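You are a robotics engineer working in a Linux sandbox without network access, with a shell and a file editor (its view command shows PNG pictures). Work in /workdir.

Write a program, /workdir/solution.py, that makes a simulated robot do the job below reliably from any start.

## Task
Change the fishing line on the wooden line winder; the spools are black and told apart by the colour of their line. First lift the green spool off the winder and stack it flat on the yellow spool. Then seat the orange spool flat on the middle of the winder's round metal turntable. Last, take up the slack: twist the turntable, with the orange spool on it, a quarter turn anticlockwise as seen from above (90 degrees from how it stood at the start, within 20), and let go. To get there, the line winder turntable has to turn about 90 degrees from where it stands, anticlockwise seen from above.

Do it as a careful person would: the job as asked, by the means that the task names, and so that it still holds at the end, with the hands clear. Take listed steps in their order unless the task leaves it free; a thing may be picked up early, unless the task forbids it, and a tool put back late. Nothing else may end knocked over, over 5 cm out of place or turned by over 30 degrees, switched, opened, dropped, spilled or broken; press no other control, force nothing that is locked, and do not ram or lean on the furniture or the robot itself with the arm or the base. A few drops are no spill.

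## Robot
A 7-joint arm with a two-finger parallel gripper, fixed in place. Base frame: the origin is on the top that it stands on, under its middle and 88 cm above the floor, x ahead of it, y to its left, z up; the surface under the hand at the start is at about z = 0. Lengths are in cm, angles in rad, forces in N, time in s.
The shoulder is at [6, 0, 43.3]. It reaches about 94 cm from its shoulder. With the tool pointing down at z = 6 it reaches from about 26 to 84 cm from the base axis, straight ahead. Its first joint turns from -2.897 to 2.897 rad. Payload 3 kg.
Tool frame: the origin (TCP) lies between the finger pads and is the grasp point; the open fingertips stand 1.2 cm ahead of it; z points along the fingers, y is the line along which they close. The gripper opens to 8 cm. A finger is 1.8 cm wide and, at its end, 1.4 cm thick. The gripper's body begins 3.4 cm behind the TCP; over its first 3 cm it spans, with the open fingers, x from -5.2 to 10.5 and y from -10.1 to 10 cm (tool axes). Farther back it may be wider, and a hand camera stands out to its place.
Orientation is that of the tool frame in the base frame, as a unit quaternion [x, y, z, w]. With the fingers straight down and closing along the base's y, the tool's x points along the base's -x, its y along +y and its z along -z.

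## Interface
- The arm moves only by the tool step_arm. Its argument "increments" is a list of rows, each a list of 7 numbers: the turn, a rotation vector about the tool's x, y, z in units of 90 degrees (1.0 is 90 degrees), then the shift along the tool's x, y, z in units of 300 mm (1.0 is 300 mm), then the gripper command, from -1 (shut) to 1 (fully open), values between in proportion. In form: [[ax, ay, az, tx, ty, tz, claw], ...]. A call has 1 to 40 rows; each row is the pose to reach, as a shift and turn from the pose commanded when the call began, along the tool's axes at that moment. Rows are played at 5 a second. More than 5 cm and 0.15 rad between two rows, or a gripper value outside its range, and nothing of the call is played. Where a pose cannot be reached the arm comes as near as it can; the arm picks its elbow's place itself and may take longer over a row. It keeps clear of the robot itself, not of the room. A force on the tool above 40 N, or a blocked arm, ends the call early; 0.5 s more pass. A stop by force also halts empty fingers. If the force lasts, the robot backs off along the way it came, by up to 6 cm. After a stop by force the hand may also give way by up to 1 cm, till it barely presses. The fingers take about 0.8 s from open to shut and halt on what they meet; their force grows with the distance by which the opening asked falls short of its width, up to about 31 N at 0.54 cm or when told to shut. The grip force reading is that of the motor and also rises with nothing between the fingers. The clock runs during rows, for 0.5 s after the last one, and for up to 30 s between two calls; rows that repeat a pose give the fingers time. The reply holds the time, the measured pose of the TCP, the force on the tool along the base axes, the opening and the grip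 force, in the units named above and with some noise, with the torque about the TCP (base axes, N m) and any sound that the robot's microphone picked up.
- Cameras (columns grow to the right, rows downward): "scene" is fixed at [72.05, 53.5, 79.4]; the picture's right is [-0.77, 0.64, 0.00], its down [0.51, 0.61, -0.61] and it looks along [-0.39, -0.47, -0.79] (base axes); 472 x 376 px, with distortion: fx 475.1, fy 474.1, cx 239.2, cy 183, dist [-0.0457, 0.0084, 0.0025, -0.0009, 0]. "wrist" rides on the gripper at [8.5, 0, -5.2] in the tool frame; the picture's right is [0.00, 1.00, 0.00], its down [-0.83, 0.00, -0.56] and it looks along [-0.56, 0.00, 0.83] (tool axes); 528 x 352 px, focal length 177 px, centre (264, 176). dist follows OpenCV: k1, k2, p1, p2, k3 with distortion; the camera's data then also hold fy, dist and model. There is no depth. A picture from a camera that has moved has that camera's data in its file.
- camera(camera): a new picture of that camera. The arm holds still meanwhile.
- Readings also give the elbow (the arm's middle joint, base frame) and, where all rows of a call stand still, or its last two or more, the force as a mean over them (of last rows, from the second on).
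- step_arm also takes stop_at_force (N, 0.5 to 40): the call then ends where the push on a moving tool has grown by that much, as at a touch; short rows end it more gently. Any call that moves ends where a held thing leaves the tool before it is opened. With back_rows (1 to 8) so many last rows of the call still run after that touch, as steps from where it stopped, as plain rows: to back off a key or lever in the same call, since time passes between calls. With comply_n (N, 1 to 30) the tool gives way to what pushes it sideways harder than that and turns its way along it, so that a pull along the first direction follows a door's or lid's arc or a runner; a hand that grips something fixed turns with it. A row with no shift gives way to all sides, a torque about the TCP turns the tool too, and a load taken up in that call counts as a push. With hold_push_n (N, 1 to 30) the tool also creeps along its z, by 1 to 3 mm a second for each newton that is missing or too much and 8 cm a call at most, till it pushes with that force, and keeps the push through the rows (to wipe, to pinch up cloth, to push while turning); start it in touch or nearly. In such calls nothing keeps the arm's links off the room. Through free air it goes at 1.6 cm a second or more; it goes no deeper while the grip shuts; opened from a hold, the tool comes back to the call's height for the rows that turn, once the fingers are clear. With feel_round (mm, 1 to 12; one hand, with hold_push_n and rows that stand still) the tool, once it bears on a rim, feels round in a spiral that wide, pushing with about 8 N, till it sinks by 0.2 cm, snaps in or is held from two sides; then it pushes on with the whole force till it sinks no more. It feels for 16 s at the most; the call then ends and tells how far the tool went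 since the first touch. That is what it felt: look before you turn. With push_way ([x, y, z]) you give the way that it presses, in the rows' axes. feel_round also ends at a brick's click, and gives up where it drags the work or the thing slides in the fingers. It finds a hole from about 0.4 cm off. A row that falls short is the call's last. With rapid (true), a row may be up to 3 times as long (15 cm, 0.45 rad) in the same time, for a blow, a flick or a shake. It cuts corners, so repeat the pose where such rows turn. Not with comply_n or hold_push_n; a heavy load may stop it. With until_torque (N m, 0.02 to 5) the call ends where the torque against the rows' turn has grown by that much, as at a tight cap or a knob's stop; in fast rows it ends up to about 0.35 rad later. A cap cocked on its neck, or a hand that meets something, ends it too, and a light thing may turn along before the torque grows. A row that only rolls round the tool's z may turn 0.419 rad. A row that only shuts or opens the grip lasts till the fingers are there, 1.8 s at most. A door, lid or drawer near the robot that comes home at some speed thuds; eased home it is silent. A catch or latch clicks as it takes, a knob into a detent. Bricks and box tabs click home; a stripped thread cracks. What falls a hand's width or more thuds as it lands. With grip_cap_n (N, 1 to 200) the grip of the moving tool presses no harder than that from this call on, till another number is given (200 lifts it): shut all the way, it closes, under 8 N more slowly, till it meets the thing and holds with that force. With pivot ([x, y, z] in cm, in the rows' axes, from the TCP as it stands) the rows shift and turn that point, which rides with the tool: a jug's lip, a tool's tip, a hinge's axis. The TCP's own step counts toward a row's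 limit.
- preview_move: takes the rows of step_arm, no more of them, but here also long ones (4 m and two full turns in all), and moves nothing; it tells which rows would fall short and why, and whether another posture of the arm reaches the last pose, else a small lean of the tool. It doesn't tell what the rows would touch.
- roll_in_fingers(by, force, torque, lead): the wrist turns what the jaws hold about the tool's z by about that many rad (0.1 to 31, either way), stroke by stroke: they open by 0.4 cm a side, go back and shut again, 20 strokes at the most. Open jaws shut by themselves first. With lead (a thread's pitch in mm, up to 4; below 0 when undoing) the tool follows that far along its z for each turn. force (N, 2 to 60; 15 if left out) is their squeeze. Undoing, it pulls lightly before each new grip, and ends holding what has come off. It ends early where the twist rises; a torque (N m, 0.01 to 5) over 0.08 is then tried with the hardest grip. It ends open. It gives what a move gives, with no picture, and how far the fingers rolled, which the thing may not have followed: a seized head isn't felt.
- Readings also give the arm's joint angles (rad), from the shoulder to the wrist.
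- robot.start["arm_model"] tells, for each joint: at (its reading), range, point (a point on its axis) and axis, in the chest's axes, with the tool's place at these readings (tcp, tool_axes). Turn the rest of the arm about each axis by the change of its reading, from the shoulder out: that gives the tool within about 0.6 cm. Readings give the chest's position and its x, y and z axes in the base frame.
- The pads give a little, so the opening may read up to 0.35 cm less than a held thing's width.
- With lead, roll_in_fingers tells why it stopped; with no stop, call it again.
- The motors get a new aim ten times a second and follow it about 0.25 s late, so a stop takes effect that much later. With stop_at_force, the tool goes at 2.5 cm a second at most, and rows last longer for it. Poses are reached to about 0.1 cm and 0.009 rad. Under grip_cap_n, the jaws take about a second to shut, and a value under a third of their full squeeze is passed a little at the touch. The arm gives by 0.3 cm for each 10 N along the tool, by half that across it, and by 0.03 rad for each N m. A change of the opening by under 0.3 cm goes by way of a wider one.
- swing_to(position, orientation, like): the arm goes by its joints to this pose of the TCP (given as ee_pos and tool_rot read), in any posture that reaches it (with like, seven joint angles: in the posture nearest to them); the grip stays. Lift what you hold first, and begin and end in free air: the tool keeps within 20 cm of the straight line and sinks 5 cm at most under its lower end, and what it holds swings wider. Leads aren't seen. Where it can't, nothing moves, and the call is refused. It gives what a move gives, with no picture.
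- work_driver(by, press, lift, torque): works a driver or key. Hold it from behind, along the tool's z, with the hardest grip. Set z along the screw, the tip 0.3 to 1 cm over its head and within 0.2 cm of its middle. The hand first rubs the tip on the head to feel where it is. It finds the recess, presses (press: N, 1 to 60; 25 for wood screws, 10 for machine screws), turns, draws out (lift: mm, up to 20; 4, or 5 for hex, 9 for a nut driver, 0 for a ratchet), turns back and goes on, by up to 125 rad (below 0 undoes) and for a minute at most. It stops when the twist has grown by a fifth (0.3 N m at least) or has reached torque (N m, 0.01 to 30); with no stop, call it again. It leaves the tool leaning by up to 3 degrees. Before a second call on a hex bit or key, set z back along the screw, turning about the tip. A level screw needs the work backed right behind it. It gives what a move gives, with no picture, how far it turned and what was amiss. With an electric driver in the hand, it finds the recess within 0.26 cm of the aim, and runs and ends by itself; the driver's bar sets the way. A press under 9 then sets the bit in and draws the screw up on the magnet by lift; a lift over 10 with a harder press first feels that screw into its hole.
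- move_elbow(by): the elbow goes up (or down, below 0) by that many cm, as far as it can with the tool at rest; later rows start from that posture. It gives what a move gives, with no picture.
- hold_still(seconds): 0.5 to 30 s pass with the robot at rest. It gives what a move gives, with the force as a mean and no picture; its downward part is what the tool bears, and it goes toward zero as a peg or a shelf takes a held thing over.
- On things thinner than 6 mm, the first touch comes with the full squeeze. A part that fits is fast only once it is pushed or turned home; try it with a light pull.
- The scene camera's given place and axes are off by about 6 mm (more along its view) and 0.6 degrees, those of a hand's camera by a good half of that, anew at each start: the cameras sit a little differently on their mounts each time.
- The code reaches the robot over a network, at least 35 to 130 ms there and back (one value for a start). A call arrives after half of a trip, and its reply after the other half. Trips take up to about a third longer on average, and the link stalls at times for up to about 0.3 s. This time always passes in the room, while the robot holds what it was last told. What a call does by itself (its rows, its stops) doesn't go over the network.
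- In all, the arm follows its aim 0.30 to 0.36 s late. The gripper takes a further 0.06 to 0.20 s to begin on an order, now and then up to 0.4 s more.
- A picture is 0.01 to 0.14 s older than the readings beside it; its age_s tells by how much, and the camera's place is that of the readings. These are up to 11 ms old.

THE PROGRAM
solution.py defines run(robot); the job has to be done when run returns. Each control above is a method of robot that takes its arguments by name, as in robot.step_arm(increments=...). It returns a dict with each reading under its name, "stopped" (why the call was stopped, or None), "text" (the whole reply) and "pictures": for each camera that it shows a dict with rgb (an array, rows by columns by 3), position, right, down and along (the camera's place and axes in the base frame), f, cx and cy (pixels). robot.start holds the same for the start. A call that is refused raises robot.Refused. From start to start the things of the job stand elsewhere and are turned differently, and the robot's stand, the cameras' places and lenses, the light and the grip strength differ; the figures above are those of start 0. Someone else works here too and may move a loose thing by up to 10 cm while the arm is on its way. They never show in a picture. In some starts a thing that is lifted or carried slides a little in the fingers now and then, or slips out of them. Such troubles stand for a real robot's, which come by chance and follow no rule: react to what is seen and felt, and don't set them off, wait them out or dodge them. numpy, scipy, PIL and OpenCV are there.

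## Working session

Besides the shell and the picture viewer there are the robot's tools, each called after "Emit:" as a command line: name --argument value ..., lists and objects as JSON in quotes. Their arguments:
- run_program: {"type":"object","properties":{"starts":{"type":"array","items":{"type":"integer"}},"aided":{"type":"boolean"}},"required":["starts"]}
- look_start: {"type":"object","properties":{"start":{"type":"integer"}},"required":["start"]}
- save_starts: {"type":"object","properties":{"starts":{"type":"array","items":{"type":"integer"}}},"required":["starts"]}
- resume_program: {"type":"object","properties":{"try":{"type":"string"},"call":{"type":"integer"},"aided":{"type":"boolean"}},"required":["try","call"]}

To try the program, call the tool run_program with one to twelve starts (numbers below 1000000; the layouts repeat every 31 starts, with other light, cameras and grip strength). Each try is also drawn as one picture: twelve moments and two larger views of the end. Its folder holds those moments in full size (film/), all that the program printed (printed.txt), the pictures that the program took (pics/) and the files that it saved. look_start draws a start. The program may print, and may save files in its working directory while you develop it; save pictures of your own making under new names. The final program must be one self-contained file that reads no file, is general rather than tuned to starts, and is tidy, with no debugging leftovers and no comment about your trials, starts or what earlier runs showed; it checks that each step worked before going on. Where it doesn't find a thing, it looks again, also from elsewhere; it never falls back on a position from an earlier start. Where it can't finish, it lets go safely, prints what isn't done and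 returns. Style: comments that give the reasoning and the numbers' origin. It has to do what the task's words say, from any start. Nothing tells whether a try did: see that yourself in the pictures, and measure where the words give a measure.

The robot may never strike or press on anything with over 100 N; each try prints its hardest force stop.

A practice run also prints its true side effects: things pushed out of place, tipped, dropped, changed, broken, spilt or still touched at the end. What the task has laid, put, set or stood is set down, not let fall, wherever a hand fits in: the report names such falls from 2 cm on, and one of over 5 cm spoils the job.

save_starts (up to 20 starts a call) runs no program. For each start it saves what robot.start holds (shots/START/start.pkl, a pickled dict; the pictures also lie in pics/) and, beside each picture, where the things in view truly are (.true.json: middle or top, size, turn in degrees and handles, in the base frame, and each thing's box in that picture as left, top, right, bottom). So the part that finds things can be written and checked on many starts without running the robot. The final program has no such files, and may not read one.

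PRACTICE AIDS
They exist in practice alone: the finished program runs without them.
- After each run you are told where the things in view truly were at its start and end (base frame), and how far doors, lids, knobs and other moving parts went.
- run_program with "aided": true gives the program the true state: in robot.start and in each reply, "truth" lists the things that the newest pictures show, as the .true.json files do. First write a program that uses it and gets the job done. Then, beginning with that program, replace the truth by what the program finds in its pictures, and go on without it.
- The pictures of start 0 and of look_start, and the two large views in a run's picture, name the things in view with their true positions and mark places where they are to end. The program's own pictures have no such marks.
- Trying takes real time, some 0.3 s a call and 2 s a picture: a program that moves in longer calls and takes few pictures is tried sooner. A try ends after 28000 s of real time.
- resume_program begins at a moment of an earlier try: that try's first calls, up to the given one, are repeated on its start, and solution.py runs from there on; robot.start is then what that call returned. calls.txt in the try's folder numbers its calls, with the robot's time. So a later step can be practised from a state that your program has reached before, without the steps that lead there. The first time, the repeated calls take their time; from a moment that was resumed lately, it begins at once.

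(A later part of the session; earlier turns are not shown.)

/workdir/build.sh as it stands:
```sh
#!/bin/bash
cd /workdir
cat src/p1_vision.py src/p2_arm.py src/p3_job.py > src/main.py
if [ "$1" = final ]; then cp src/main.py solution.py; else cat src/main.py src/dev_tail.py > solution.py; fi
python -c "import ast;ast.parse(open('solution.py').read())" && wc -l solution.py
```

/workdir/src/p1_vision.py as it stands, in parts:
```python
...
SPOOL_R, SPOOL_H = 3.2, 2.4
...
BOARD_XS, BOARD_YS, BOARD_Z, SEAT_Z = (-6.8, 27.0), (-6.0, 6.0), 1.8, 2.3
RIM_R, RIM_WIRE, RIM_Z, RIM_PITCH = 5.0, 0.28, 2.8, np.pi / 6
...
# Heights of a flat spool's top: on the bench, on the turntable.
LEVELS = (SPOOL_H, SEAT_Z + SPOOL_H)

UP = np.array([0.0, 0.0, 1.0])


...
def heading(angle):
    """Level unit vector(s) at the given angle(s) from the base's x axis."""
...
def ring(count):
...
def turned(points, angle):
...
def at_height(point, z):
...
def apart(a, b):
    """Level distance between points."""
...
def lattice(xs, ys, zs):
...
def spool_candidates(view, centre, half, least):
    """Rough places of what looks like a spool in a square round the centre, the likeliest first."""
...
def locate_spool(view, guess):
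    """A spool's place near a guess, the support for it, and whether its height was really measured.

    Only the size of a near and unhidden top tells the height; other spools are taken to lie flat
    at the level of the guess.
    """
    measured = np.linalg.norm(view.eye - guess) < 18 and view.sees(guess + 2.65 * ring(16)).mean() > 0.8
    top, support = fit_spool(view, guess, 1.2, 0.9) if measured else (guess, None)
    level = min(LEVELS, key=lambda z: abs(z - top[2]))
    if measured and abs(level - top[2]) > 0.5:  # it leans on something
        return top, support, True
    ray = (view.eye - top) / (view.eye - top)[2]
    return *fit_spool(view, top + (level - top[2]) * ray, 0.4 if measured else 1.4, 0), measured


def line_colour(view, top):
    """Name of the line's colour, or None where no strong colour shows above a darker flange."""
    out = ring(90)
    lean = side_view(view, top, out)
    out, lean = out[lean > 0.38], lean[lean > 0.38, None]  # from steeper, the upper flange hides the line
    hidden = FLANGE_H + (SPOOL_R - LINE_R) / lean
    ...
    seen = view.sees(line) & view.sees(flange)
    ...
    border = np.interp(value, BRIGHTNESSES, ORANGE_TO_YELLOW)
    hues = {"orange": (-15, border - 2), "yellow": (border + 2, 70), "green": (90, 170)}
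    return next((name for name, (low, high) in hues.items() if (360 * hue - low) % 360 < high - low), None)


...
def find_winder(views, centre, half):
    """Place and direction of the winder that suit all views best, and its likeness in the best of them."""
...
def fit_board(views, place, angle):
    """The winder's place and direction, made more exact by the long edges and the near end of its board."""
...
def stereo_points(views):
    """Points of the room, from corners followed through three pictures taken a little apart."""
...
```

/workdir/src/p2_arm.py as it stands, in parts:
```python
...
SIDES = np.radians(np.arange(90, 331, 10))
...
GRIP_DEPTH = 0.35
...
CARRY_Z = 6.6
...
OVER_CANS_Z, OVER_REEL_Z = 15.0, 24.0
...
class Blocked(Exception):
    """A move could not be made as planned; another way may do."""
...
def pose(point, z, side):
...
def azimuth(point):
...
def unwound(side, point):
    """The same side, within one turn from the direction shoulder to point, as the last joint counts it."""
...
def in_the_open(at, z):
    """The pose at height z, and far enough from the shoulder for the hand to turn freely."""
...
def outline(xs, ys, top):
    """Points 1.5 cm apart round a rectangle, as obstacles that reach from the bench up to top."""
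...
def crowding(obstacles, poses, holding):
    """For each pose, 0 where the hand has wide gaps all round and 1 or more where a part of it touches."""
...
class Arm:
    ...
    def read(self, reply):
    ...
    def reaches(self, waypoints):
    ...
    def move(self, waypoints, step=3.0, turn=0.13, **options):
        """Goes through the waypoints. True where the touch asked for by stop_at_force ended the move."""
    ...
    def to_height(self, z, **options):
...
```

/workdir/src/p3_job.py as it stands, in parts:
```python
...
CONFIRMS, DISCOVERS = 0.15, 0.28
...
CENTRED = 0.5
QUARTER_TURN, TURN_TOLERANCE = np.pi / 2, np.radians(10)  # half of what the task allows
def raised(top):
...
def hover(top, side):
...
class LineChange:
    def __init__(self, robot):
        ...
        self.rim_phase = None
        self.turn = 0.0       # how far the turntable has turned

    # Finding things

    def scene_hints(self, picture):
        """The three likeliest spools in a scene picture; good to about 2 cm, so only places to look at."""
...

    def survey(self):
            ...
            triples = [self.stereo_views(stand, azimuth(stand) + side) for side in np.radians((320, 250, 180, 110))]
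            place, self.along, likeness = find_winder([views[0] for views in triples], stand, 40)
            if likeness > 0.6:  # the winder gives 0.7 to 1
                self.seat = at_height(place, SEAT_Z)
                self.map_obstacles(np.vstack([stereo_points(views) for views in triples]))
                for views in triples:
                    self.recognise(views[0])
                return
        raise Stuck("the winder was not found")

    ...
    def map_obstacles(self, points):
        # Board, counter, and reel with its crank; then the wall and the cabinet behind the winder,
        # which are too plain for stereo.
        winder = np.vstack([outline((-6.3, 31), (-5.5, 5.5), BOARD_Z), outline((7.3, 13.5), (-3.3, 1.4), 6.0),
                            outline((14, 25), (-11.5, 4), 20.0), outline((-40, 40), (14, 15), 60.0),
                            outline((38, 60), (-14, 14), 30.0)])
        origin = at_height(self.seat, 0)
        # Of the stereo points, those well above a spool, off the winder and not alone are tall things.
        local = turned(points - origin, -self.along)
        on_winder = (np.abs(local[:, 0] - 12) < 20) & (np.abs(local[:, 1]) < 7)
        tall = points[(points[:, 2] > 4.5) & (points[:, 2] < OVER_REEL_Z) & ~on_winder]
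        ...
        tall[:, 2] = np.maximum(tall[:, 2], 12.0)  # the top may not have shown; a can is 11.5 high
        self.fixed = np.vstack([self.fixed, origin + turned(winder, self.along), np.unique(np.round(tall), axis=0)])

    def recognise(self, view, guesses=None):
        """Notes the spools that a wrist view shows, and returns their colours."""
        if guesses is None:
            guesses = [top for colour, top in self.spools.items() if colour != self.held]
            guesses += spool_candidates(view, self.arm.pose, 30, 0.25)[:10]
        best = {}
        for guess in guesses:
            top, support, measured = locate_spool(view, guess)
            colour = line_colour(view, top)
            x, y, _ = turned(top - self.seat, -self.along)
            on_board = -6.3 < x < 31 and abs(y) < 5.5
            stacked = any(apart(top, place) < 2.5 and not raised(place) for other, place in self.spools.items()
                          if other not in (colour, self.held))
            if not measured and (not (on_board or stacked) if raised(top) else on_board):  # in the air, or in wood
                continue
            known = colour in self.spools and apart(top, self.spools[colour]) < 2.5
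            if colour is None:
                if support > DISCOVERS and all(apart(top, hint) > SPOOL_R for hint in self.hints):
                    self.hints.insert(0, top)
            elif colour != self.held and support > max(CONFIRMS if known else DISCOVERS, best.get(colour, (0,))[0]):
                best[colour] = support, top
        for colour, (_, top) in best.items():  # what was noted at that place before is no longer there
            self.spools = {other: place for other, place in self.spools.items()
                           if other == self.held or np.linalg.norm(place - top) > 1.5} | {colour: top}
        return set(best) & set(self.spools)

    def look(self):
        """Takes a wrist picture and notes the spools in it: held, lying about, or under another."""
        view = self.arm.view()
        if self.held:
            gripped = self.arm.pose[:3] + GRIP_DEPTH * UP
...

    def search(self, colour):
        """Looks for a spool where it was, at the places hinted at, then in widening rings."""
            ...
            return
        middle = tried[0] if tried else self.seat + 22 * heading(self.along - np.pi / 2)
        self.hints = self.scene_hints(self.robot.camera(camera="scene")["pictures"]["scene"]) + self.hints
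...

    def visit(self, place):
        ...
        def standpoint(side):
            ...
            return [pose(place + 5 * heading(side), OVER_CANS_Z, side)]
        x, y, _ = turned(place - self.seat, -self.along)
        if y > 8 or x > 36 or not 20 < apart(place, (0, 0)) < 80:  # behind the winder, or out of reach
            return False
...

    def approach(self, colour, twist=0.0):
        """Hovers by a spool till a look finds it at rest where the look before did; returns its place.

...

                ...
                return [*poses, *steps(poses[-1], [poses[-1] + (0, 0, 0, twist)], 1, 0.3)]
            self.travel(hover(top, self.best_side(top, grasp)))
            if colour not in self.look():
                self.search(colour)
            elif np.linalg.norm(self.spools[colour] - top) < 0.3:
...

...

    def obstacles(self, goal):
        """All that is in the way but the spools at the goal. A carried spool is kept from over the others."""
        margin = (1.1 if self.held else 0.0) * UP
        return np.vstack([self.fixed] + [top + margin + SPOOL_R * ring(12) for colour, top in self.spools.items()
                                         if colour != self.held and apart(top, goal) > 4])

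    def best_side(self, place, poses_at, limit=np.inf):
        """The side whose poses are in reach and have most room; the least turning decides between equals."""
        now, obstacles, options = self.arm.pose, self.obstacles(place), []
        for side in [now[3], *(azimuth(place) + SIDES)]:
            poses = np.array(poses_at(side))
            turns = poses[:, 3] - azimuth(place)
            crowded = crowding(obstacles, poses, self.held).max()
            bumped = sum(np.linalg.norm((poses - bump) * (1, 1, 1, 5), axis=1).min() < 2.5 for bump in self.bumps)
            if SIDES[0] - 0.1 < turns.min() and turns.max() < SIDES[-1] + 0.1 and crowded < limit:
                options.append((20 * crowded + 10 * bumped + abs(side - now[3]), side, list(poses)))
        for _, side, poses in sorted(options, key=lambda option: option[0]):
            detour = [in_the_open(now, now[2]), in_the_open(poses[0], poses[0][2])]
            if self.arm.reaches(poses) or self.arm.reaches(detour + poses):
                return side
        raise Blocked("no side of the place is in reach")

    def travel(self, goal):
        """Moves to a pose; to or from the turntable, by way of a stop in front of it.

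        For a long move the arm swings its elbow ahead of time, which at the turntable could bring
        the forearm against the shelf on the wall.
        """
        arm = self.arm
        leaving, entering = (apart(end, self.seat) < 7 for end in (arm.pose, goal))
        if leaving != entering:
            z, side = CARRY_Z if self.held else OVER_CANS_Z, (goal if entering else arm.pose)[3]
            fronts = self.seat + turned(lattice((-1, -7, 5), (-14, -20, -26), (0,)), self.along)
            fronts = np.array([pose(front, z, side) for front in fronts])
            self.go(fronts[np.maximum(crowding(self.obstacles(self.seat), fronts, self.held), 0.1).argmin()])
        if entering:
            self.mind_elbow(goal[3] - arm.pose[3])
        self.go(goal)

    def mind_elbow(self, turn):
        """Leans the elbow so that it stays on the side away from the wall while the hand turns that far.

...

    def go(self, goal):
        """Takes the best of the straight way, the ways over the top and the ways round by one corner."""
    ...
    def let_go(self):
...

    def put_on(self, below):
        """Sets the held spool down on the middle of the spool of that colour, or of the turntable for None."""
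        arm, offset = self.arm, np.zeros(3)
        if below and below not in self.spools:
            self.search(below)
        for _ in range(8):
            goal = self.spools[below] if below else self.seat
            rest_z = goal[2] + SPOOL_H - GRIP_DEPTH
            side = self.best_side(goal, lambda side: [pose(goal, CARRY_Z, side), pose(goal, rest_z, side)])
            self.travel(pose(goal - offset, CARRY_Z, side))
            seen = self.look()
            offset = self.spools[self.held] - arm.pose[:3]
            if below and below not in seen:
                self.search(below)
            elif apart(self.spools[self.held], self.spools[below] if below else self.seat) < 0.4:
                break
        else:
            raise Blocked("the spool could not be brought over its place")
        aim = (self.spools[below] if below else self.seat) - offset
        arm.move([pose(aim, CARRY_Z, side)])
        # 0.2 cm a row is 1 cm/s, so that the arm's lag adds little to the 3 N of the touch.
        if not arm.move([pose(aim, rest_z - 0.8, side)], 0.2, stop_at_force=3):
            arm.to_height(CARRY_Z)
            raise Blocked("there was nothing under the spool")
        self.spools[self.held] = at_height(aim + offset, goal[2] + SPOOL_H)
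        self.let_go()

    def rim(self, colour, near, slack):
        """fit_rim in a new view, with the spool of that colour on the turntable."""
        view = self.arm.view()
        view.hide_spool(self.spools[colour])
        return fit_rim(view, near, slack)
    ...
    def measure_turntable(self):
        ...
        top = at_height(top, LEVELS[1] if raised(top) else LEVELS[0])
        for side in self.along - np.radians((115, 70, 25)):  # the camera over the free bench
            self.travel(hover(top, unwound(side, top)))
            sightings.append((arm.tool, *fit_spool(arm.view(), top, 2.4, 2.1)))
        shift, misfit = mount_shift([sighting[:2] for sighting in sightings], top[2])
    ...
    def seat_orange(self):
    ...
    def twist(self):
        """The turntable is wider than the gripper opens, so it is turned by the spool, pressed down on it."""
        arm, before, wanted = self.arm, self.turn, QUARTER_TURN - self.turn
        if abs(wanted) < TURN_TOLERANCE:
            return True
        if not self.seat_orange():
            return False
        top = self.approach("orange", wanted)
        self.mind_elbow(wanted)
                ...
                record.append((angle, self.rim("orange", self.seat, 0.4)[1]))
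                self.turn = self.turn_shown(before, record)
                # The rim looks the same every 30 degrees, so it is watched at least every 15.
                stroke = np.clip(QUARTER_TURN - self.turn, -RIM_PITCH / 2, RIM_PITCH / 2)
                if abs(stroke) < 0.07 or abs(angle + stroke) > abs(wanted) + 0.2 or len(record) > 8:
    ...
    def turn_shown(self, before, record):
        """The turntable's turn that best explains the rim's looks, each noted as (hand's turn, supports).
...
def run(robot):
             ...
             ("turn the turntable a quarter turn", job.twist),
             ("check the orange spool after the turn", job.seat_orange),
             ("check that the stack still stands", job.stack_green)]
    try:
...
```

```bash
cd /workdir && python - <<'E'
def sub(path, old, new):
    s=open(path).read()
    assert s.count(old)==1,(path,old[:50],s.count(old))
    open(path,'w').write(s.replace(old,new))
def between(path, a, b, new):
    s=open(path).read(); i=s.index(a); j=s.index(b,i); open(path,'w').write(s[:i]+new+s[j:])
V,A,J='src/p1_vision.py','src/p2_arm.py','src/p3_job.py'
sub(V,'(-15, border - 2), "yellow": (border + 2, 70)','(-15, border - 4), "yellow": (border + 4, 70)')
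sub(V,'np.linalg.norm(view.eye - guess) < 18 and','np.linalg.norm(view.eye - guess) < CLOSE and')
sub(V,'''LEVELS = (SPOOL_H, SEAT_Z + SPOOL_H)
''','''LEVELS = (SPOOL_H, SEAT_Z + SPOOL_H)
# Within this distance a wrist pixel is under 1 mm.
CLOSE = 18.0
''')
sub(J,'''            place, self.along, likeness = find_winder([views[0] for views in triples], stand, 40)
            if likeness > 0.6:  # the winder gives 0.7 to 1
                self.seat = at_height(place, SEAT_Z)
                self.map_obstacles(np.vstack([stereo_points(views) for views in triples]))
                for views in triples:
                    self.recognise(views[0])
                return
''','''            all_round = [views[0] for views in triples]
            place, angle, likeness = find_winder(all_round, stand, 40)
            if likeness > 0.6:  # the winder gives 0.7 to 1
                place, self.along = fit_board(all_round, place, angle)
                self.seat = at_height(place, SEAT_Z)
                self.map_obstacles(np.vstack([stereo_points(views) for views in triples]))
                for view in all_round:
                    self.recognise(view)
                return
''')
sub(J,'''outline((-6.3, 31), (-5.5, 5.5), BOARD_Z), outline((7.3, 13.5), (-3.3, 1.4), 6.0),
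                            outline((14, 25), (-11.5, 4), 20.0), outline((-40, 40), (14, 15), 60.0),
                            outline((38, 60), (-14, 14), 30.0)])''','''outline(BOARD_XS, BOARD_YS, BOARD_Z), outline((7.3, 13.5), (-3.6, 1.6), 6.0),
                            outline((12.5, 25), (-5, 3), 20.0), outline((16, 22), (-11.5, -5), 20.0),
                            outline((-40, 40), (14, 15), 60.0), outline((38, 60), (-14, 14), 30.0)])''')
sub(J,'''        # Board, counter, and reel with its crank; then''','''        # Board, counter, reel and crank; then''')
sub(J,'''        origin = at_height(self.seat, 0)
        # Of the stereo points, those well above a spool, off the winder and not alone are tall things.
        local = turned(points - origin, -self.along)
''','''        # Of the stereo points, those well above a spool, off the winder and not alone are tall things.
        local = self.local(points)
''')
sub(J,'''origin + turned(winder, self.along), np.unique''','''self.in_room(winder), np.unique''')
sub(J,'''    # Finding things

''','''    def local(self, points):
        """Points in the winder's frame; in_room is the way back."""
        return turned(points[..., :3] - at_height(self.seat, 0), -self.along)

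    def in_room(self, points):
        return at_height(self.seat, 0) + turned(points, self.along)

    # Finding things

''')
between(J,"    def recognise","    def look",'''    def recognise(self, view, guesses=None):
        """Notes the spools that a wrist view shows, and returns their colours."""
        noted = {colour: top for colour, top in self.spools.items() if colour != self.held}
        if guesses is None:
            guesses = [*noted.values(), *spool_candidates(view, self.arm.pose, 30, 0.25)[:10]]
        best = {}
        for guess in guesses:
            top, support, measured = locate_spool(view, guess)
            gaps = {colour: np.linalg.norm(top - place) for colour, place in noted.items()}
            colour = line_colour(view, top)
            if colour is None and support > DISCOVERS:  # in deep shadow, a spool is known by its place
                colour = next((name for name, gap in gaps.items() if gap < 1.5), None)
            x, y, _ = self.local(top)
            on_board = BOARD_XS[0] < x < BOARD_XS[1] and BOARD_YS[0] < y < BOARD_YS[1]
            stacked = any(apart(top, place) < 2.5 and not raised(place) for name, place in noted.items() if name != colour)
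            if not measured and (not (on_board or stacked) if raised(top) else on_board):  # in the air, or in wood
                continue
            known = gaps.get(colour, np.inf) < 2.5
            if colour is None:
                if support > DISCOVERS and all(apart(top, hint) > SPOOL_R for hint in self.hints):
                    self.hints.insert(0, top)
            elif colour != self.held and support > max(CONFIRMS if known else DISCOVERS, best.get(colour, (0,))[0]):
                glimpse = known and np.linalg.norm(top - view.eye) > CLOSE  # can't better what is noted
                best[colour] = support, noted[colour] if glimpse else top
        for colour, (_, top) in best.items():  # what was noted at that place before is no longer there
            self.spools = {name: place for name, place in self.spools.items()
                           if name == self.held or np.linalg.norm(place - top) > 1.5} | {colour: top}
        return set(best) & set(self.spools)

''')
sub(J,"middle = tried[0] if tried else self.seat + 22 * heading(self.along - np.pi / 2)","middle = tried[0] if tried else self.in_room((0, -22, 0))")
between(J,"        x, y, _ = turned(place - self.seat, -self.along)\n        if y > 8","    def approach",'''        x, y, _ = self.local(place)
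        if y > 8 or x > 36 or not 20 < apart(place, (0, 0)) < 80:  # behind the winder, or out of reach
            return False
        side = self.best_side(place, standpoint, 0.3)
        try:
            if side is not None:
                self.travel(standpoint(side)[0])
        except Blocked:
            return False
        return side is not None

''')
sub(J,'''            self.travel(hover(top, self.best_side(top, grasp)))
            if colour not in self.look():
''','''            side = self.best_side(top, grasp)
            if side is not None:
                self.travel(hover(top, side))
            if side is None or colour not in self.look():
''')
between(J,"    def obstacles","    def mind_elbow",'''    def obstacles(self, goal):
        """All that is in the way but what lies at the goal. A carried spool is kept from over the others.

        The turntable always counts as loaded: it spins so freely that one brush would undo the turn.
        """
        discs = [(top, SPOOL_R) for colour, top in self.spools.items() if colour != self.held]
        discs.append((self.seat + SPOOL_H * UP, RIM_R))
        margin = (1.1 if self.held else 0.0) * UP
        return np.vstack([self.fixed] + [top + margin + radius * ring(16) for top, radius in discs
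                                         if apart(top, goal) > 4])

    def best_side(self, place, poses_at, limit=np.inf):
        """The side whose poses are in reach and have most room, or None. Of equals, the least turning wins."""
        now, options = self.arm.pose, []
        for side in [now[3], *(azimuth(place) + SIDES)]:
            poses = np.array(poses_at(side))
            turns = poses[:, 3] - azimuth(place)
            crowded = crowding(self.obstacles(poses[-1]), poses, self.held).max()
            bumped = sum(np.linalg.norm((poses - bump) * (1, 1, 1, 5), axis=1).min() < 2.5 for bump in self.bumps)
            if SIDES[0] - 0.1 < turns.min() and turns.max() < SIDES[-1] + 0.1 and crowded < limit:
                options.append((20 * crowded + 10 * bumped + abs(side - now[3]), side, list(poses)))
        for _, side, poses in sorted(options, key=lambda option: option[0]):
            detour = [in_the_open(now, now[2]), in_the_open(poses[0], poses[0][2])]
            if self.arm.reaches(poses) or self.arm.reaches(detour + poses):
                return side
        return None

    def travel(self, goal):
        """Moves to a pose; to or from the winder, by way of a stop in front of the turntable.

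        For a long move the arm swings its elbow ahead of time, which over the winder could bring
        the forearm against the shelf on the wall.
        """
        arm = self.arm
        leaving, entering = (self.local(end)[1] > BOARD_YS[0] - 3 for end in (arm.pose, goal))
        if leaving != entering:
            z, side = CARRY_Z if self.held else OVER_CANS_Z, (goal if entering else arm.pose)[3]
            fronts = np.array([pose(front, z, side) for front in self.in_room(lattice((-1, -7, 5), (-14, -20, -26), (0,)))])
            self.go(fronts[np.maximum(crowding(self.obstacles(self.seat), fronts, self.held), 0.1).argmin()])
        if entering:
            self.mind_elbow(goal[3] - arm.pose[3])
        self.go(goal)

''')
between(J,"    def put_on","    def rim",'''    def put_on(self, below):
        """Sets the held spool down on the middle of the spool of that colour, or of the turntable for None."""
        arm, offset = self.arm, np.zeros(3)

        def resting_place():
            return (self.spools[below] if below else self.seat) + SPOOL_H * UP

        def in_sight():
            return below in self.look() | {None}
        for _ in range(10):
            if below and below not in self.spools:
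                self.search(below)
            goal = resting_place()
            side = self.best_side(goal, lambda side: [pose(goal, z, side) for z in (CARRY_Z, goal[2] - GRIP_DEPTH)])
            if side is not None:
                self.travel(pose(goal - offset, CARRY_Z, side))
            if side is None or not in_sight():
                self.spools.pop(below, None) if below is None else self.search(below)
                continue
            offset, goal = self.spools[self.held] - arm.pose[:3], resting_place()
            if apart(self.spools[self.held], goal) > CENTRED:
                continue
            arm.move([pose(goal - offset, CARRY_Z, side)])
            # 0.2 cm a row is 1 cm/s, so that the arm's lag adds little to the 3 N of the touch.
            touched = arm.move([pose(goal - offset, goal[2] - GRIP_DEPTH - 0.8, side)], 0.2, stop_at_force=3)
            if touched and in_sight() and np.linalg.norm(self.spools[self.held] - resting_place()) < 1.5 * CENTRED:
                return self.let_go()
            arm.to_height(CARRY_Z, step=1.0)
        raise Blocked("the spool could not be brought onto its place")

''')
sub(J,'''                self.spools.pop(below, None) if below is None else self.search(below)
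                continue
''','''                if below:
                    self.search(below)
                continue
''')
sub(J,'''        for side in self.along - np.radians((115, 70, 25)):  # the camera over the free bench
            self.travel(hover(top, unwound(side, top)))
''','''        for side in self.along - np.radians((120, 75, 30)):  # the camera over the free bench, the hand off the reel
            self.travel(hover(top - 2.5 * heading(self.along), unwound(side, top)))
''')
sub(J,'''        arm, before, wanted = self.arm, self.turn, QUARTER_TURN - self.turn
        if abs(wanted) < TURN_TOLERANCE:
            return True
        if not self.seat_orange():
            return False
''','''        arm, before, wanted = self.arm, self.turn, QUARTER_TURN - self.turn
        self.turn_seen &= self.seat_orange()  # setting the spool anew may nudge the turntable
        if self.turn_seen and abs(wanted) < TURN_TOLERANCE:
            return True
''')
sub(J,'''        self.turn = self.turn_shown(before, record)
        return False
''','''        self.turn, self.turn_seen = self.turn_shown(before, record), True
        return False
''')
sub(J,'''        self.turn = 0.0       # how far the turntable has turned
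''','''        self.turn = 0.0       # how far the turntable has turned
        self.turn_seen = False
''')
sub(J,'''             ("check the orange spool after the turn", job.seat_orange),
''','')
E
./build.sh; sed -n '/    def twist/,/    def turn_shown/p' src/p3_job.py
```

```text
1079 solution.py
    def twist(self):
        """The turntable is wider than the gripper opens, so it is turned by the spool, pressed down on it."""
        arm, before, wanted = self.arm, self.turn, QUARTER_TURN - self.turn
        self.turn_seen &= self.seat_orange()  # setting the spool anew may nudge the turntable
        if self.turn_seen and abs(wanted) < TURN_TOLERANCE:
            return True
        top = self.approach("orange", wanted)
        self.mind_elbow(wanted)
        self.grasp(top)
        first_side, record = arm.pose[3], []
        try:
            while True:
                angle = arm.pose[3] - first_side
                record.append((angle, self.rim("orange", self.seat, 0.4)[1]))
                self.turn = self.turn_shown(before, record)
                # The rim looks the same every 30 degrees, so it is watched at least every 15.
                stroke = np.clip(QUARTER_TURN - self.turn, -RIM_PITCH / 2, RIM_PITCH / 2)
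                if abs(stroke) < 0.07 or abs(angle + stroke) > abs(wanted) + 0.2 or len(record) > 8:
                    break
                arm.move([arm.pose + (0, 0, 0, stroke)], turn=0.06, hold_push_n=8)
        finally:
            arm.to_height(arm.pose[2] + 0.3)  # the arm has given that much under the push
            self.let_go()
        record.append((angle, self.rim("orange", self.seat, 0.4)[1]))
        self.turn, self.turn_seen = self.turn_shown(before, record), True
        return False

    def turn_shown(self, before, record):
```

```bash
cd /workdir; ls; wc -l src/*; cat build.sh; cat src/p1_vision.py
```

```text
build.sh
pics
runs
shots
solution.py
src
start0
tmp
    62 src/dev_tail.py
  1017 src/main.py
   338 src/p1_vision.py
   187 src/p2_arm.py
   492 src/p3_job.py
  2096 total
#!/bin/bash
cd /workdir
cat src/p1_vision.py src/p2_arm.py src/p3_job.py > src/main.py
if [ "$1" = final ]; then cp src/main.py solution.py; else cat src/main.py src/dev_tail.py > solution.py; fi
python -c "import ast;ast.parse(open('solution.py').read())" && wc -l solution.py
"""Changes the line on the winder: green spool onto the yellow one, orange spool onto the
turntable, then a quarter turn anticlockwise.

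Everything is found by laying a model of it over the pictures. Lengths are in cm, angles in rad,
points in the base frame. A spool's place is the middle of its top face.
"""
import colorsys

import cv2
import numpy as np
from scipy.ndimage import gaussian_filter1d, maximum_filter
from scipy.optimize import least_squares
from scipy.spatial import cKDTree
from scipy.spatial.transform import Rotation

# A spool: two black flanges with the line wound between them.
SPOOL_R, SPOOL_H = 3.2, 2.4
FLANGE_H, LINE_R = 0.25, 2.7
# Warm colours turn redder in shadow. At these brightnesses orange line has a hue of 7, 12 and
# 23 degrees and yellow line one of 27, 39 and 48; green line stays near 120.
BRIGHTNESSES, ORANGE_TO_YELLOW = (12, 40, 120), (16, 25, 35)

# The winder. Its frame stands on the bench under the turntable's middle, with x along the board
# toward the counter and the reel. The turntable is a dish with a twelve-sided wire rim.
BOARD_XS, BOARD_YS, BOARD_Z, SEAT_Z = (-6.8, 27.0), (-6.0, 6.0), 1.8, 2.3
RIM_R, RIM_WIRE, RIM_Z, RIM_PITCH = 5.0, 0.28, 2.8, np.pi / 6
RIM_PHASES = np.arange(30) * RIM_PITCH / 30
# Heights of a flat spool's top: on the bench, on the turntable.
LEVELS = (SPOOL_H, SEAT_Z + SPOOL_H)
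# Within this distance a wrist pixel is under 1 mm.
CLOSE = 18.0

UP = np.array([0.0, 0.0, 1.0])


# ---------------------------------------------------------------------------------- geometry

def heading(angle):
    """Level unit vector(s) at the given angle(s) from the base's x axis."""
    angle = np.asarray(angle, float)
    return np.stack([np.cos(angle), np.sin(angle), np.zeros_like(angle)], -1)


def ring(count):
    return heading(np.arange(count) * 2 * np.pi / count)


def turned(points, angle):
    return Rotation.from_rotvec(angle * UP).apply(points)


def at_height(point, z):
    return np.array([point[0], point[1], z], float)


def apart(a, b):
    """Level distance between points."""
    return np.linalg.norm(np.asarray(a)[..., :2] - np.asarray(b)[..., :2], axis=-1)


def lattice(xs, ys, zs):
    return np.array([(x, y, z) for x in xs for y in ys for z in zs], float)


def grid(centre, half, step):
    """Square level grid of points round a centre, at the centre's height."""
    ticks = np.arange(-round(half / step), round(half / step) + 1) * step
    x, y = np.meshgrid(ticks, ticks)
    return np.asarray(centre, float) + np.stack([x, y, np.zeros_like(x)], -1)


# ------------------------------------------------------------------------------------ seeing

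class View:
    """A picture with its camera, read out at points of the room."""

    def __init__(self, picture, shift=(0.0, 0.0, 0.0)):
        self.eye = np.asarray(picture["position"], float) + shift
        left, _, right = np.linalg.svd([picture["right"], picture["down"], picture["along"]])
        self.axes = left @ right
        self.focal = np.array([picture["f"], picture.get("fy", picture["f"])])
        self.centre = np.array([picture["cx"], picture["cy"]])
        self.dist = np.asarray(picture.get("dist", np.zeros(5)), float)
        self.rgb = cv2.GaussianBlur(np.asarray(picture["rgb"], np.float32), (0, 0), 0.7)
        # Differences of log brightness and of warmth (log red / blue) stay the same under another
        # exposure or colour cast. The 12 keeps the grain of dark parts down.
        log = np.log(self.rgb + 12.0)
        self.tone = np.dstack([log.mean(-1), log[..., 0] - log[..., 2]])
        self.root = np.sqrt(self.rgb)
        self.clear = np.zeros(self.rgb.shape[:2], np.uint8)
        self.clear[2:-2, 2:-2] = 1

    def project(self, points):
        q = (points - self.eye) @ self.axes.T
        depth = np.maximum(q[..., 2], 1e-3)
        x, y = np.clip(q[..., 0] / depth, -2, 2), np.clip(q[..., 1] / depth, -2, 2)
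        if self.dist.any():
            k1, k2, p1, p2, k3 = self.dist
            r2 = x * x + y * y
            k = 1 + r2 * (k1 + r2 * (k2 + r2 * k3))
            x, y = (x * k + 2 * p1 * x * y + p2 * (r2 + 2 * x * x),
                    y * k + 2 * p2 * x * y + p1 * (r2 + 2 * y * y))
        return np.stack([x, y], -1) * self.focal + self.centre

    def sample(self, points, image):
        pixel = self.project(points).astype(np.float32).reshape(-1, 2)
        padded = np.resize(pixel, (len(pixel) // 1024 + 1, 1024, 2))  # remap takes 32767 rows at most
        values = cv2.remap(image, padded, None, cv2.INTER_LINEAR, borderMode=cv2.BORDER_REPLICATE)
        return values.reshape(padded.size // 2, -1)[:len(pixel)].reshape(*points.shape[:-1], image[0, 0].size)

    def sees(self, points):
        return self.sample(points, self.clear)[..., 0] > 0

    def hide(self, points):
        """Leaves out what lies behind the convex body with these corners."""
        hull = cv2.convexHull(np.round(self.project(points)).astype(np.int32))
        cv2.fillConvexPoly(self.clear, hull, 0)
        cv2.polylines(self.clear, [hull], True, 0, 5)

    def hide_hand(self, tcp, tool, width):
        """The gripper's body fills the foot of the wrist picture and the fingers stand out from it."""
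        self.clear[int(self.project(tcp + tool.apply((3.0, 0, -3.4)))[1]) - 2:] = 0
        finger = np.vstack([lattice((-0.9, 0.9), width / 2 + np.array([0, 1.4]), (1.2, -0.8)),
                            lattice((-1.1, 1.1), width / 2 + np.array([0.5, 2.6]), (-3.4,))])
        for side in (-1, 1):
            self.hide(tcp + tool.apply(finger * (1, side, 1)))

    def hide_spool(self, top):
        rim = top + SPOOL_R * ring(24)
        self.hide(np.vstack([rim, rim - SPOOL_H * UP]))


def seen_mean(values, seen):
    return (values * seen).sum(-1) / np.maximum(seen.sum(-1), 1)


def spool_likeness(view, tops):
    """Near 1 for an even disc, darker or colder than what lies round it, with white lettering."""
    tops = tops[..., None, :]
    out = ring(16)
    far = ((tops - view.eye) * out).sum(-1, keepdims=True) > 0
    inner, outer = tops + 2.65 * out, tops + 3.9 * out - np.where(far, 0, SPOOL_H) * UP
    inside, outside = view.sample(inner, view.tone), view.sample(outer, view.tone)
    on_top = view.sees(inner)
    both = on_top & view.sees(outer)
    edge = seen_mean(np.clip((outside - inside) @ (1.0, 2.0), -0.6, 0.6), both) / 0.6
    uneven = seen_mean(np.abs(inside - np.roll(inside, 1, -2)) @ (1.0, 2.0), on_top & np.roll(on_top, 1, -1))
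    label = view.sample(tops + np.vstack([0.4 * ring(4), 0.9 * ring(8), 1.4 * ring(12)]), view.tone)
    lettering = label[..., 0].mean(-1) - seen_mean(inside[..., 0], on_top)
    return np.minimum(edge - uneven, 0.1 + 2 * lettering) * (both.sum(-1) >= 9) + 0.1 * np.minimum(lettering, 1)


def spool_candidates(view, centre, half, least):
    """Rough places of what looks like a spool in a square round the centre, the likeliest first."""
    found = []
    for z in LEVELS:
        tops = grid(at_height(centre, z), half, 0.5)
        in_view = view.sees(tops)
        score = np.zeros(in_view.shape)
        score[in_view] = spool_likeness(view, tops[in_view])
        peaks = (score == maximum_filter(score, 9)) & (score > least)
        found += zip(score[peaks], tops[peaks])
    return [top for _, top in sorted(found, key=lambda item: -item[0])]


def edge_support(view, points, normals, gap, image, floor):
    """How well an outline lies on edges: the picture changes across it and not along it."""
    def change(way):
        return np.linalg.norm(view.sample(points + gap * way, image) - view.sample(points - gap * way, image), axis=-1)
    across, along = change(normals), change(np.cross(UP, normals))
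    seen = view.sees(points)
    support = seen_mean((across - along) / (across + along + floor), seen)
    return support * np.minimum(seen.mean(-1) / 0.35, 1)  # under a third of an outline proves little


def best_fit(view, score, centre, slack, rise):
    """Coarse-to-fine search, up to slack sideways and up to rise in height along the line of sight."""
    ray = (view.eye - centre) / (view.eye - centre)[2]
    pixel = np.linalg.norm(view.eye - centre) / view.focal[0]
    step, lifts = 0.2, np.arange(-rise, rise + 0.01, 0.3)
    for _ in range(3):
        tries = (grid(centre, slack, step).reshape(-1, 1, 3) + lifts[:, None] * ray).reshape(-1, 1, 3)
        scores = score(tries, max(0.75 * step, 1.2 * pixel))
        centre = tries[scores.argmax(), 0]
        slack, step, lifts = step, step / 3, np.linspace(-2, 2, 7) * step if rise else lifts
    return centre, scores.max()


def side_view(view, top, out):
    """Tangent of the angle under which the camera sees the spool's side in each direction."""
    to_eye = view.eye - top
    return (out @ to_eye - SPOOL_R) / to_eye[2]


def fit_spool(view, top, slack, rise):
    """The spool's exact place near a rough one, and the support for it (0.2 to 0.6 for a real one)."""
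    out = ring(60)
    lean = side_view(view, top, out)
    edge = SPOOL_R - np.linalg.norm(view.eye - top) / view.focal[0]  # light bleeds a pixel into the black
    # The far edge of the top, the foot of the upper flange, the foot of the line, the foot of the spool.
    arcs = [(lean < 0, edge, 0), (lean > 0.35, edge, FLANGE_H),
            (lean > 0.35, LINE_R, SPOOL_H - FLANGE_H), (lean > 0, edge, SPOOL_H)]
    outline = np.vstack([radius * out[part] - drop * UP for part, radius, drop in arcs])
    normals = np.vstack([out[part] for part, _, _ in arcs])

    def score(tops, gap):
        face = tops + 2.65 * ring(20)
        tone, seen = view.sample(face, view.tone), view.sees(face)
        steps = np.minimum(np.abs(tone - np.roll(tone, 1, -2)) @ (1.0, 2.0), 0.5)
        uneven = seen_mean(steps, seen & np.roll(seen, 1, -1))
        return edge_support(view, tops + outline, normals, gap, view.root, 1.5) - 0.5 * uneven
    return best_fit(view, score, top, slack, rise)


def locate_spool(view, guess):
    """A spool's place near a guess, the support for it, and whether its height was really measured.

    Only the size of a near and unhidden top tells the height; other spools are taken to lie flat
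    at the level of the guess.
    """
    measured = np.linalg.norm(view.eye - guess) < CLOSE and view.sees(guess + 2.65 * ring(16)).mean() > 0.8
    top, support = fit_spool(view, guess, 1.2, 0.9) if measured else (guess, None)
    level = min(LEVELS, key=lambda z: abs(z - top[2]))
    if measured and abs(level - top[2]) > 0.5:  # it leans on something
        return top, support, True
    ray = (view.eye - top) / (view.eye - top)[2]
    return *fit_spool(view, top + (level - top[2]) * ray, 0.4 if measured else 1.4, 0), measured


def line_colour(view, top):
    """Name of the line's colour, or None where no strong colour shows above a darker flange."""
    out = ring(90)
    lean = side_view(view, top, out)
    out, lean = out[lean > 0.38], lean[lean > 0.38, None]  # from steeper, the upper flange hides the line
    hidden = FLANGE_H + (SPOOL_R - LINE_R) / lean
    line = top + LINE_R * out - (hidden + SPOOL_H - FLANGE_H) / 2 * UP
    flange = top + 3.05 * out - (SPOOL_H - FLANGE_H) * UP
    seen = view.sees(line) & view.sees(flange)
    if seen.sum() < 5:
        return None
    colours = view.sample(line[seen], view.rgb)
    lit = colours.max(1) >= np.percentile(colours.max(1), 60)
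    hue, saturation, value = colorsys.rgb_to_hsv(*np.median(colours[lit], 0))
    if saturation < 0.4 or value < 5 or np.median(view.sample(flange[seen], view.rgb), 0).max() > 0.7 * value:
        return None
    border = np.interp(value, BRIGHTNESSES, ORANGE_TO_YELLOW)
    hues = {"orange": (-15, border - 4), "yellow": (border + 4, 70), "green": (90, 170)}
    return next((name for name, (low, high) in hues.items() if (360 * hue - low) % 360 < high - low), None)


def winder_likeness(view, places, angle):
    """Near 1 for a warm brown board on a paler bench, with a grey dish and a white counter on it."""
    def tone(spots):
        points = places[:, None] + turned(spots, angle)
        seen = view.sees(points)
        values = np.moveaxis(view.sample(points, view.tone), -1, 0)
        return np.where(seen.mean(-1) > 0.6, seen_mean(values, seen), np.nan)
    board = tone(np.vstack([lattice(range(4, 25, 4), (-4.6, 3.8), (BOARD_Z,)), lattice((-5.5,), (-1.5, 1.5), (BOARD_Z,))]))
    bench = tone(lattice(range(0, 21, 4), (-9, 9), (0,)))
    dish = tone(np.vstack([3.8 * ring(8), 1.8 * ring(4)]) + SEAT_Z * UP)
    counter = tone(lattice((8.8, 10.5, 12.2), (-2, 0.2), (5.5,)))
    # Each contrast is divided by its usual size; the weakest one counts as much as all together.
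    terms = np.nan_to_num([(board - bench)[1] / 0.4, (board - dish)[1] / 0.75, (board - counter)[1] / 0.75,
                           (counter - board)[0] / 1.3, (counter - dish)[0] / 1.65])
    return (terms.min(0) + np.minimum(terms, 1).mean(0)) / 2


def find_winder(views, centre, half):
    """Place and direction of the winder that suit all views best, and its likeness in the best of them."""
    place, step, angles = at_height(centre, 0), 1.2, np.radians(np.arange(0, 360, 10))
    for _ in range(2):
        places = grid(place, half, step).reshape(-1, 3)
        scores = np.array([[winder_likeness(view, places, angle) for angle in angles] for view in views])
        total = (np.maximum(scores, 0) ** 2).sum(0)  # a view that doesn't show it has no say
        best_angle, best_place = np.unravel_index(total.argmax(), total.shape)
        place, angle = places[best_place], angles[best_angle]
        half, step, angles = 1.8, 0.3, angle + np.radians(np.arange(-10, 11, 2))
    return place, angle, scores[:, best_angle, best_place].max()


def fit_board(views, place, angle):
    """The winder's place and direction, made more exact by the long edges and the near end of its board."""
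    sides = lattice(np.arange(BOARD_XS[0] + 1, BOARD_XS[1]), BOARD_YS, (BOARD_Z,))
    end = lattice(BOARD_XS[:1], np.arange(BOARD_YS[0] + 0.5, BOARD_YS[1], 0.5), (BOARD_Z,))
    normals = heading(np.repeat((np.pi / 2, 0), (len(sides), len(end))))
    places, angles = grid(place, 1.8, 0.3).reshape(-1, 1, 3), angle + np.radians(np.arange(-14, 15))
    images = [view.tone * np.float32((0.5, 1.0)) for view in views]
    scores = np.array([sum(edge_support(view, places + turned(np.vstack([sides, end]), a), turned(normals, a),
                                        0.3, image, 0.15) for view, image in zip(views, images)) for a in angles])
    best_angle, best_place = np.unravel_index(scores.argmax(), scores.shape)
    return places[best_place, 0], angles[best_angle]


def fit_rim(view, seat, slack):
    """For each of RIM_PHASES, the turntable's best-fitting middle and the support for its rim's outer edge."""
    middle = at_height(seat, RIM_Z - RIM_WIRE)
    image = view.tone * np.float32((0.25, 1.0))  # steel against wood differs in warmth; glints differ in brightness
    along = 2 * np.sin(RIM_PITCH / 2) * np.tile(np.linspace(-0.4, 0.4, 7), 12)[:, None]
    fits = []
    for phase in RIM_PHASES:
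        normals = np.repeat(heading(phase + RIM_PITCH * (np.arange(12) + 0.5)), 7, 0)
        wire = RIM_R * (np.cos(RIM_PITCH / 2) * normals + along * np.cross(UP, normals))
        ray = middle + wire - view.eye
        outline = wire + RIM_WIRE * np.hypot(1, (ray * normals).sum(-1) / ray[:, 2])[:, None] * normals
        fits.append(best_fit(view, lambda c, gap: edge_support(view, c + outline, normals, gap, image, 0.25),
                             middle, slack, 0))
    centres, supports = zip(*fits)
    return np.array(centres), gaussian_filter1d(np.array(supports), 1.5, mode="wrap")


def stereo_points(views):
    """Points of the room, from corners followed through three pictures taken a little apart."""
    first, *others = (np.uint8(np.clip(80 * (view.tone[..., 0] - 2.45), 0, 255)) for view in views)
    corners = cv2.goodFeaturesToTrack(first, 2000, 0.003, 3, mask=views[0].clear)
    if corners is None:
        return np.zeros((0, 3))
    tracks = [corners] + [cv2.calcOpticalFlowPyrLK(first, other, corners, None, winSize=(11, 11))[0] for other in others]
    matrix, vector = 1e-9 * np.eye(3), 0
    for view, track in zip(views, tracks):  # least squares for the point nearest to the three rays
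        rays = np.c_[(track[:, 0] - view.centre) / view.focal, np.ones(len(track))] @ view.axes
        across = np.eye(3) - rays[:, :, None] * rays[:, None] / (rays ** 2).sum(1)[:, None, None]
        matrix, vector = matrix + across, vector + across @ view.eye
    points = np.linalg.solve(matrix, vector[..., None])[..., 0]
    # The rays of a true match meet within half a pixel; two alone may also do so by chance.
    return points[np.all([(np.linalg.norm(view.project(points) - track[:, 0], axis=1) < 0.5) & view.sees(points)
                          for view, track in zip(views, tracks)], 0)]


def mount_shift(sightings, height):
    """How far the wrist camera sits from its stated place (tool axes), and the worst misfit.

    The sightings are (tool orientation, place) of one spool of known height, seen from several
    sides: the camera's error turns with the tool and the spool does not.
    """
    rows = np.vstack([np.hstack([np.eye(3)[:, :2], -tool.as_matrix()]) for tool, _ in sightings])
    values = np.concatenate([top - height * UP for _, top in sightings])
    solution = np.linalg.lstsq(rows, values, rcond=None)[0]
    return solution[2:], np.abs(rows @ solution - values).max()
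```

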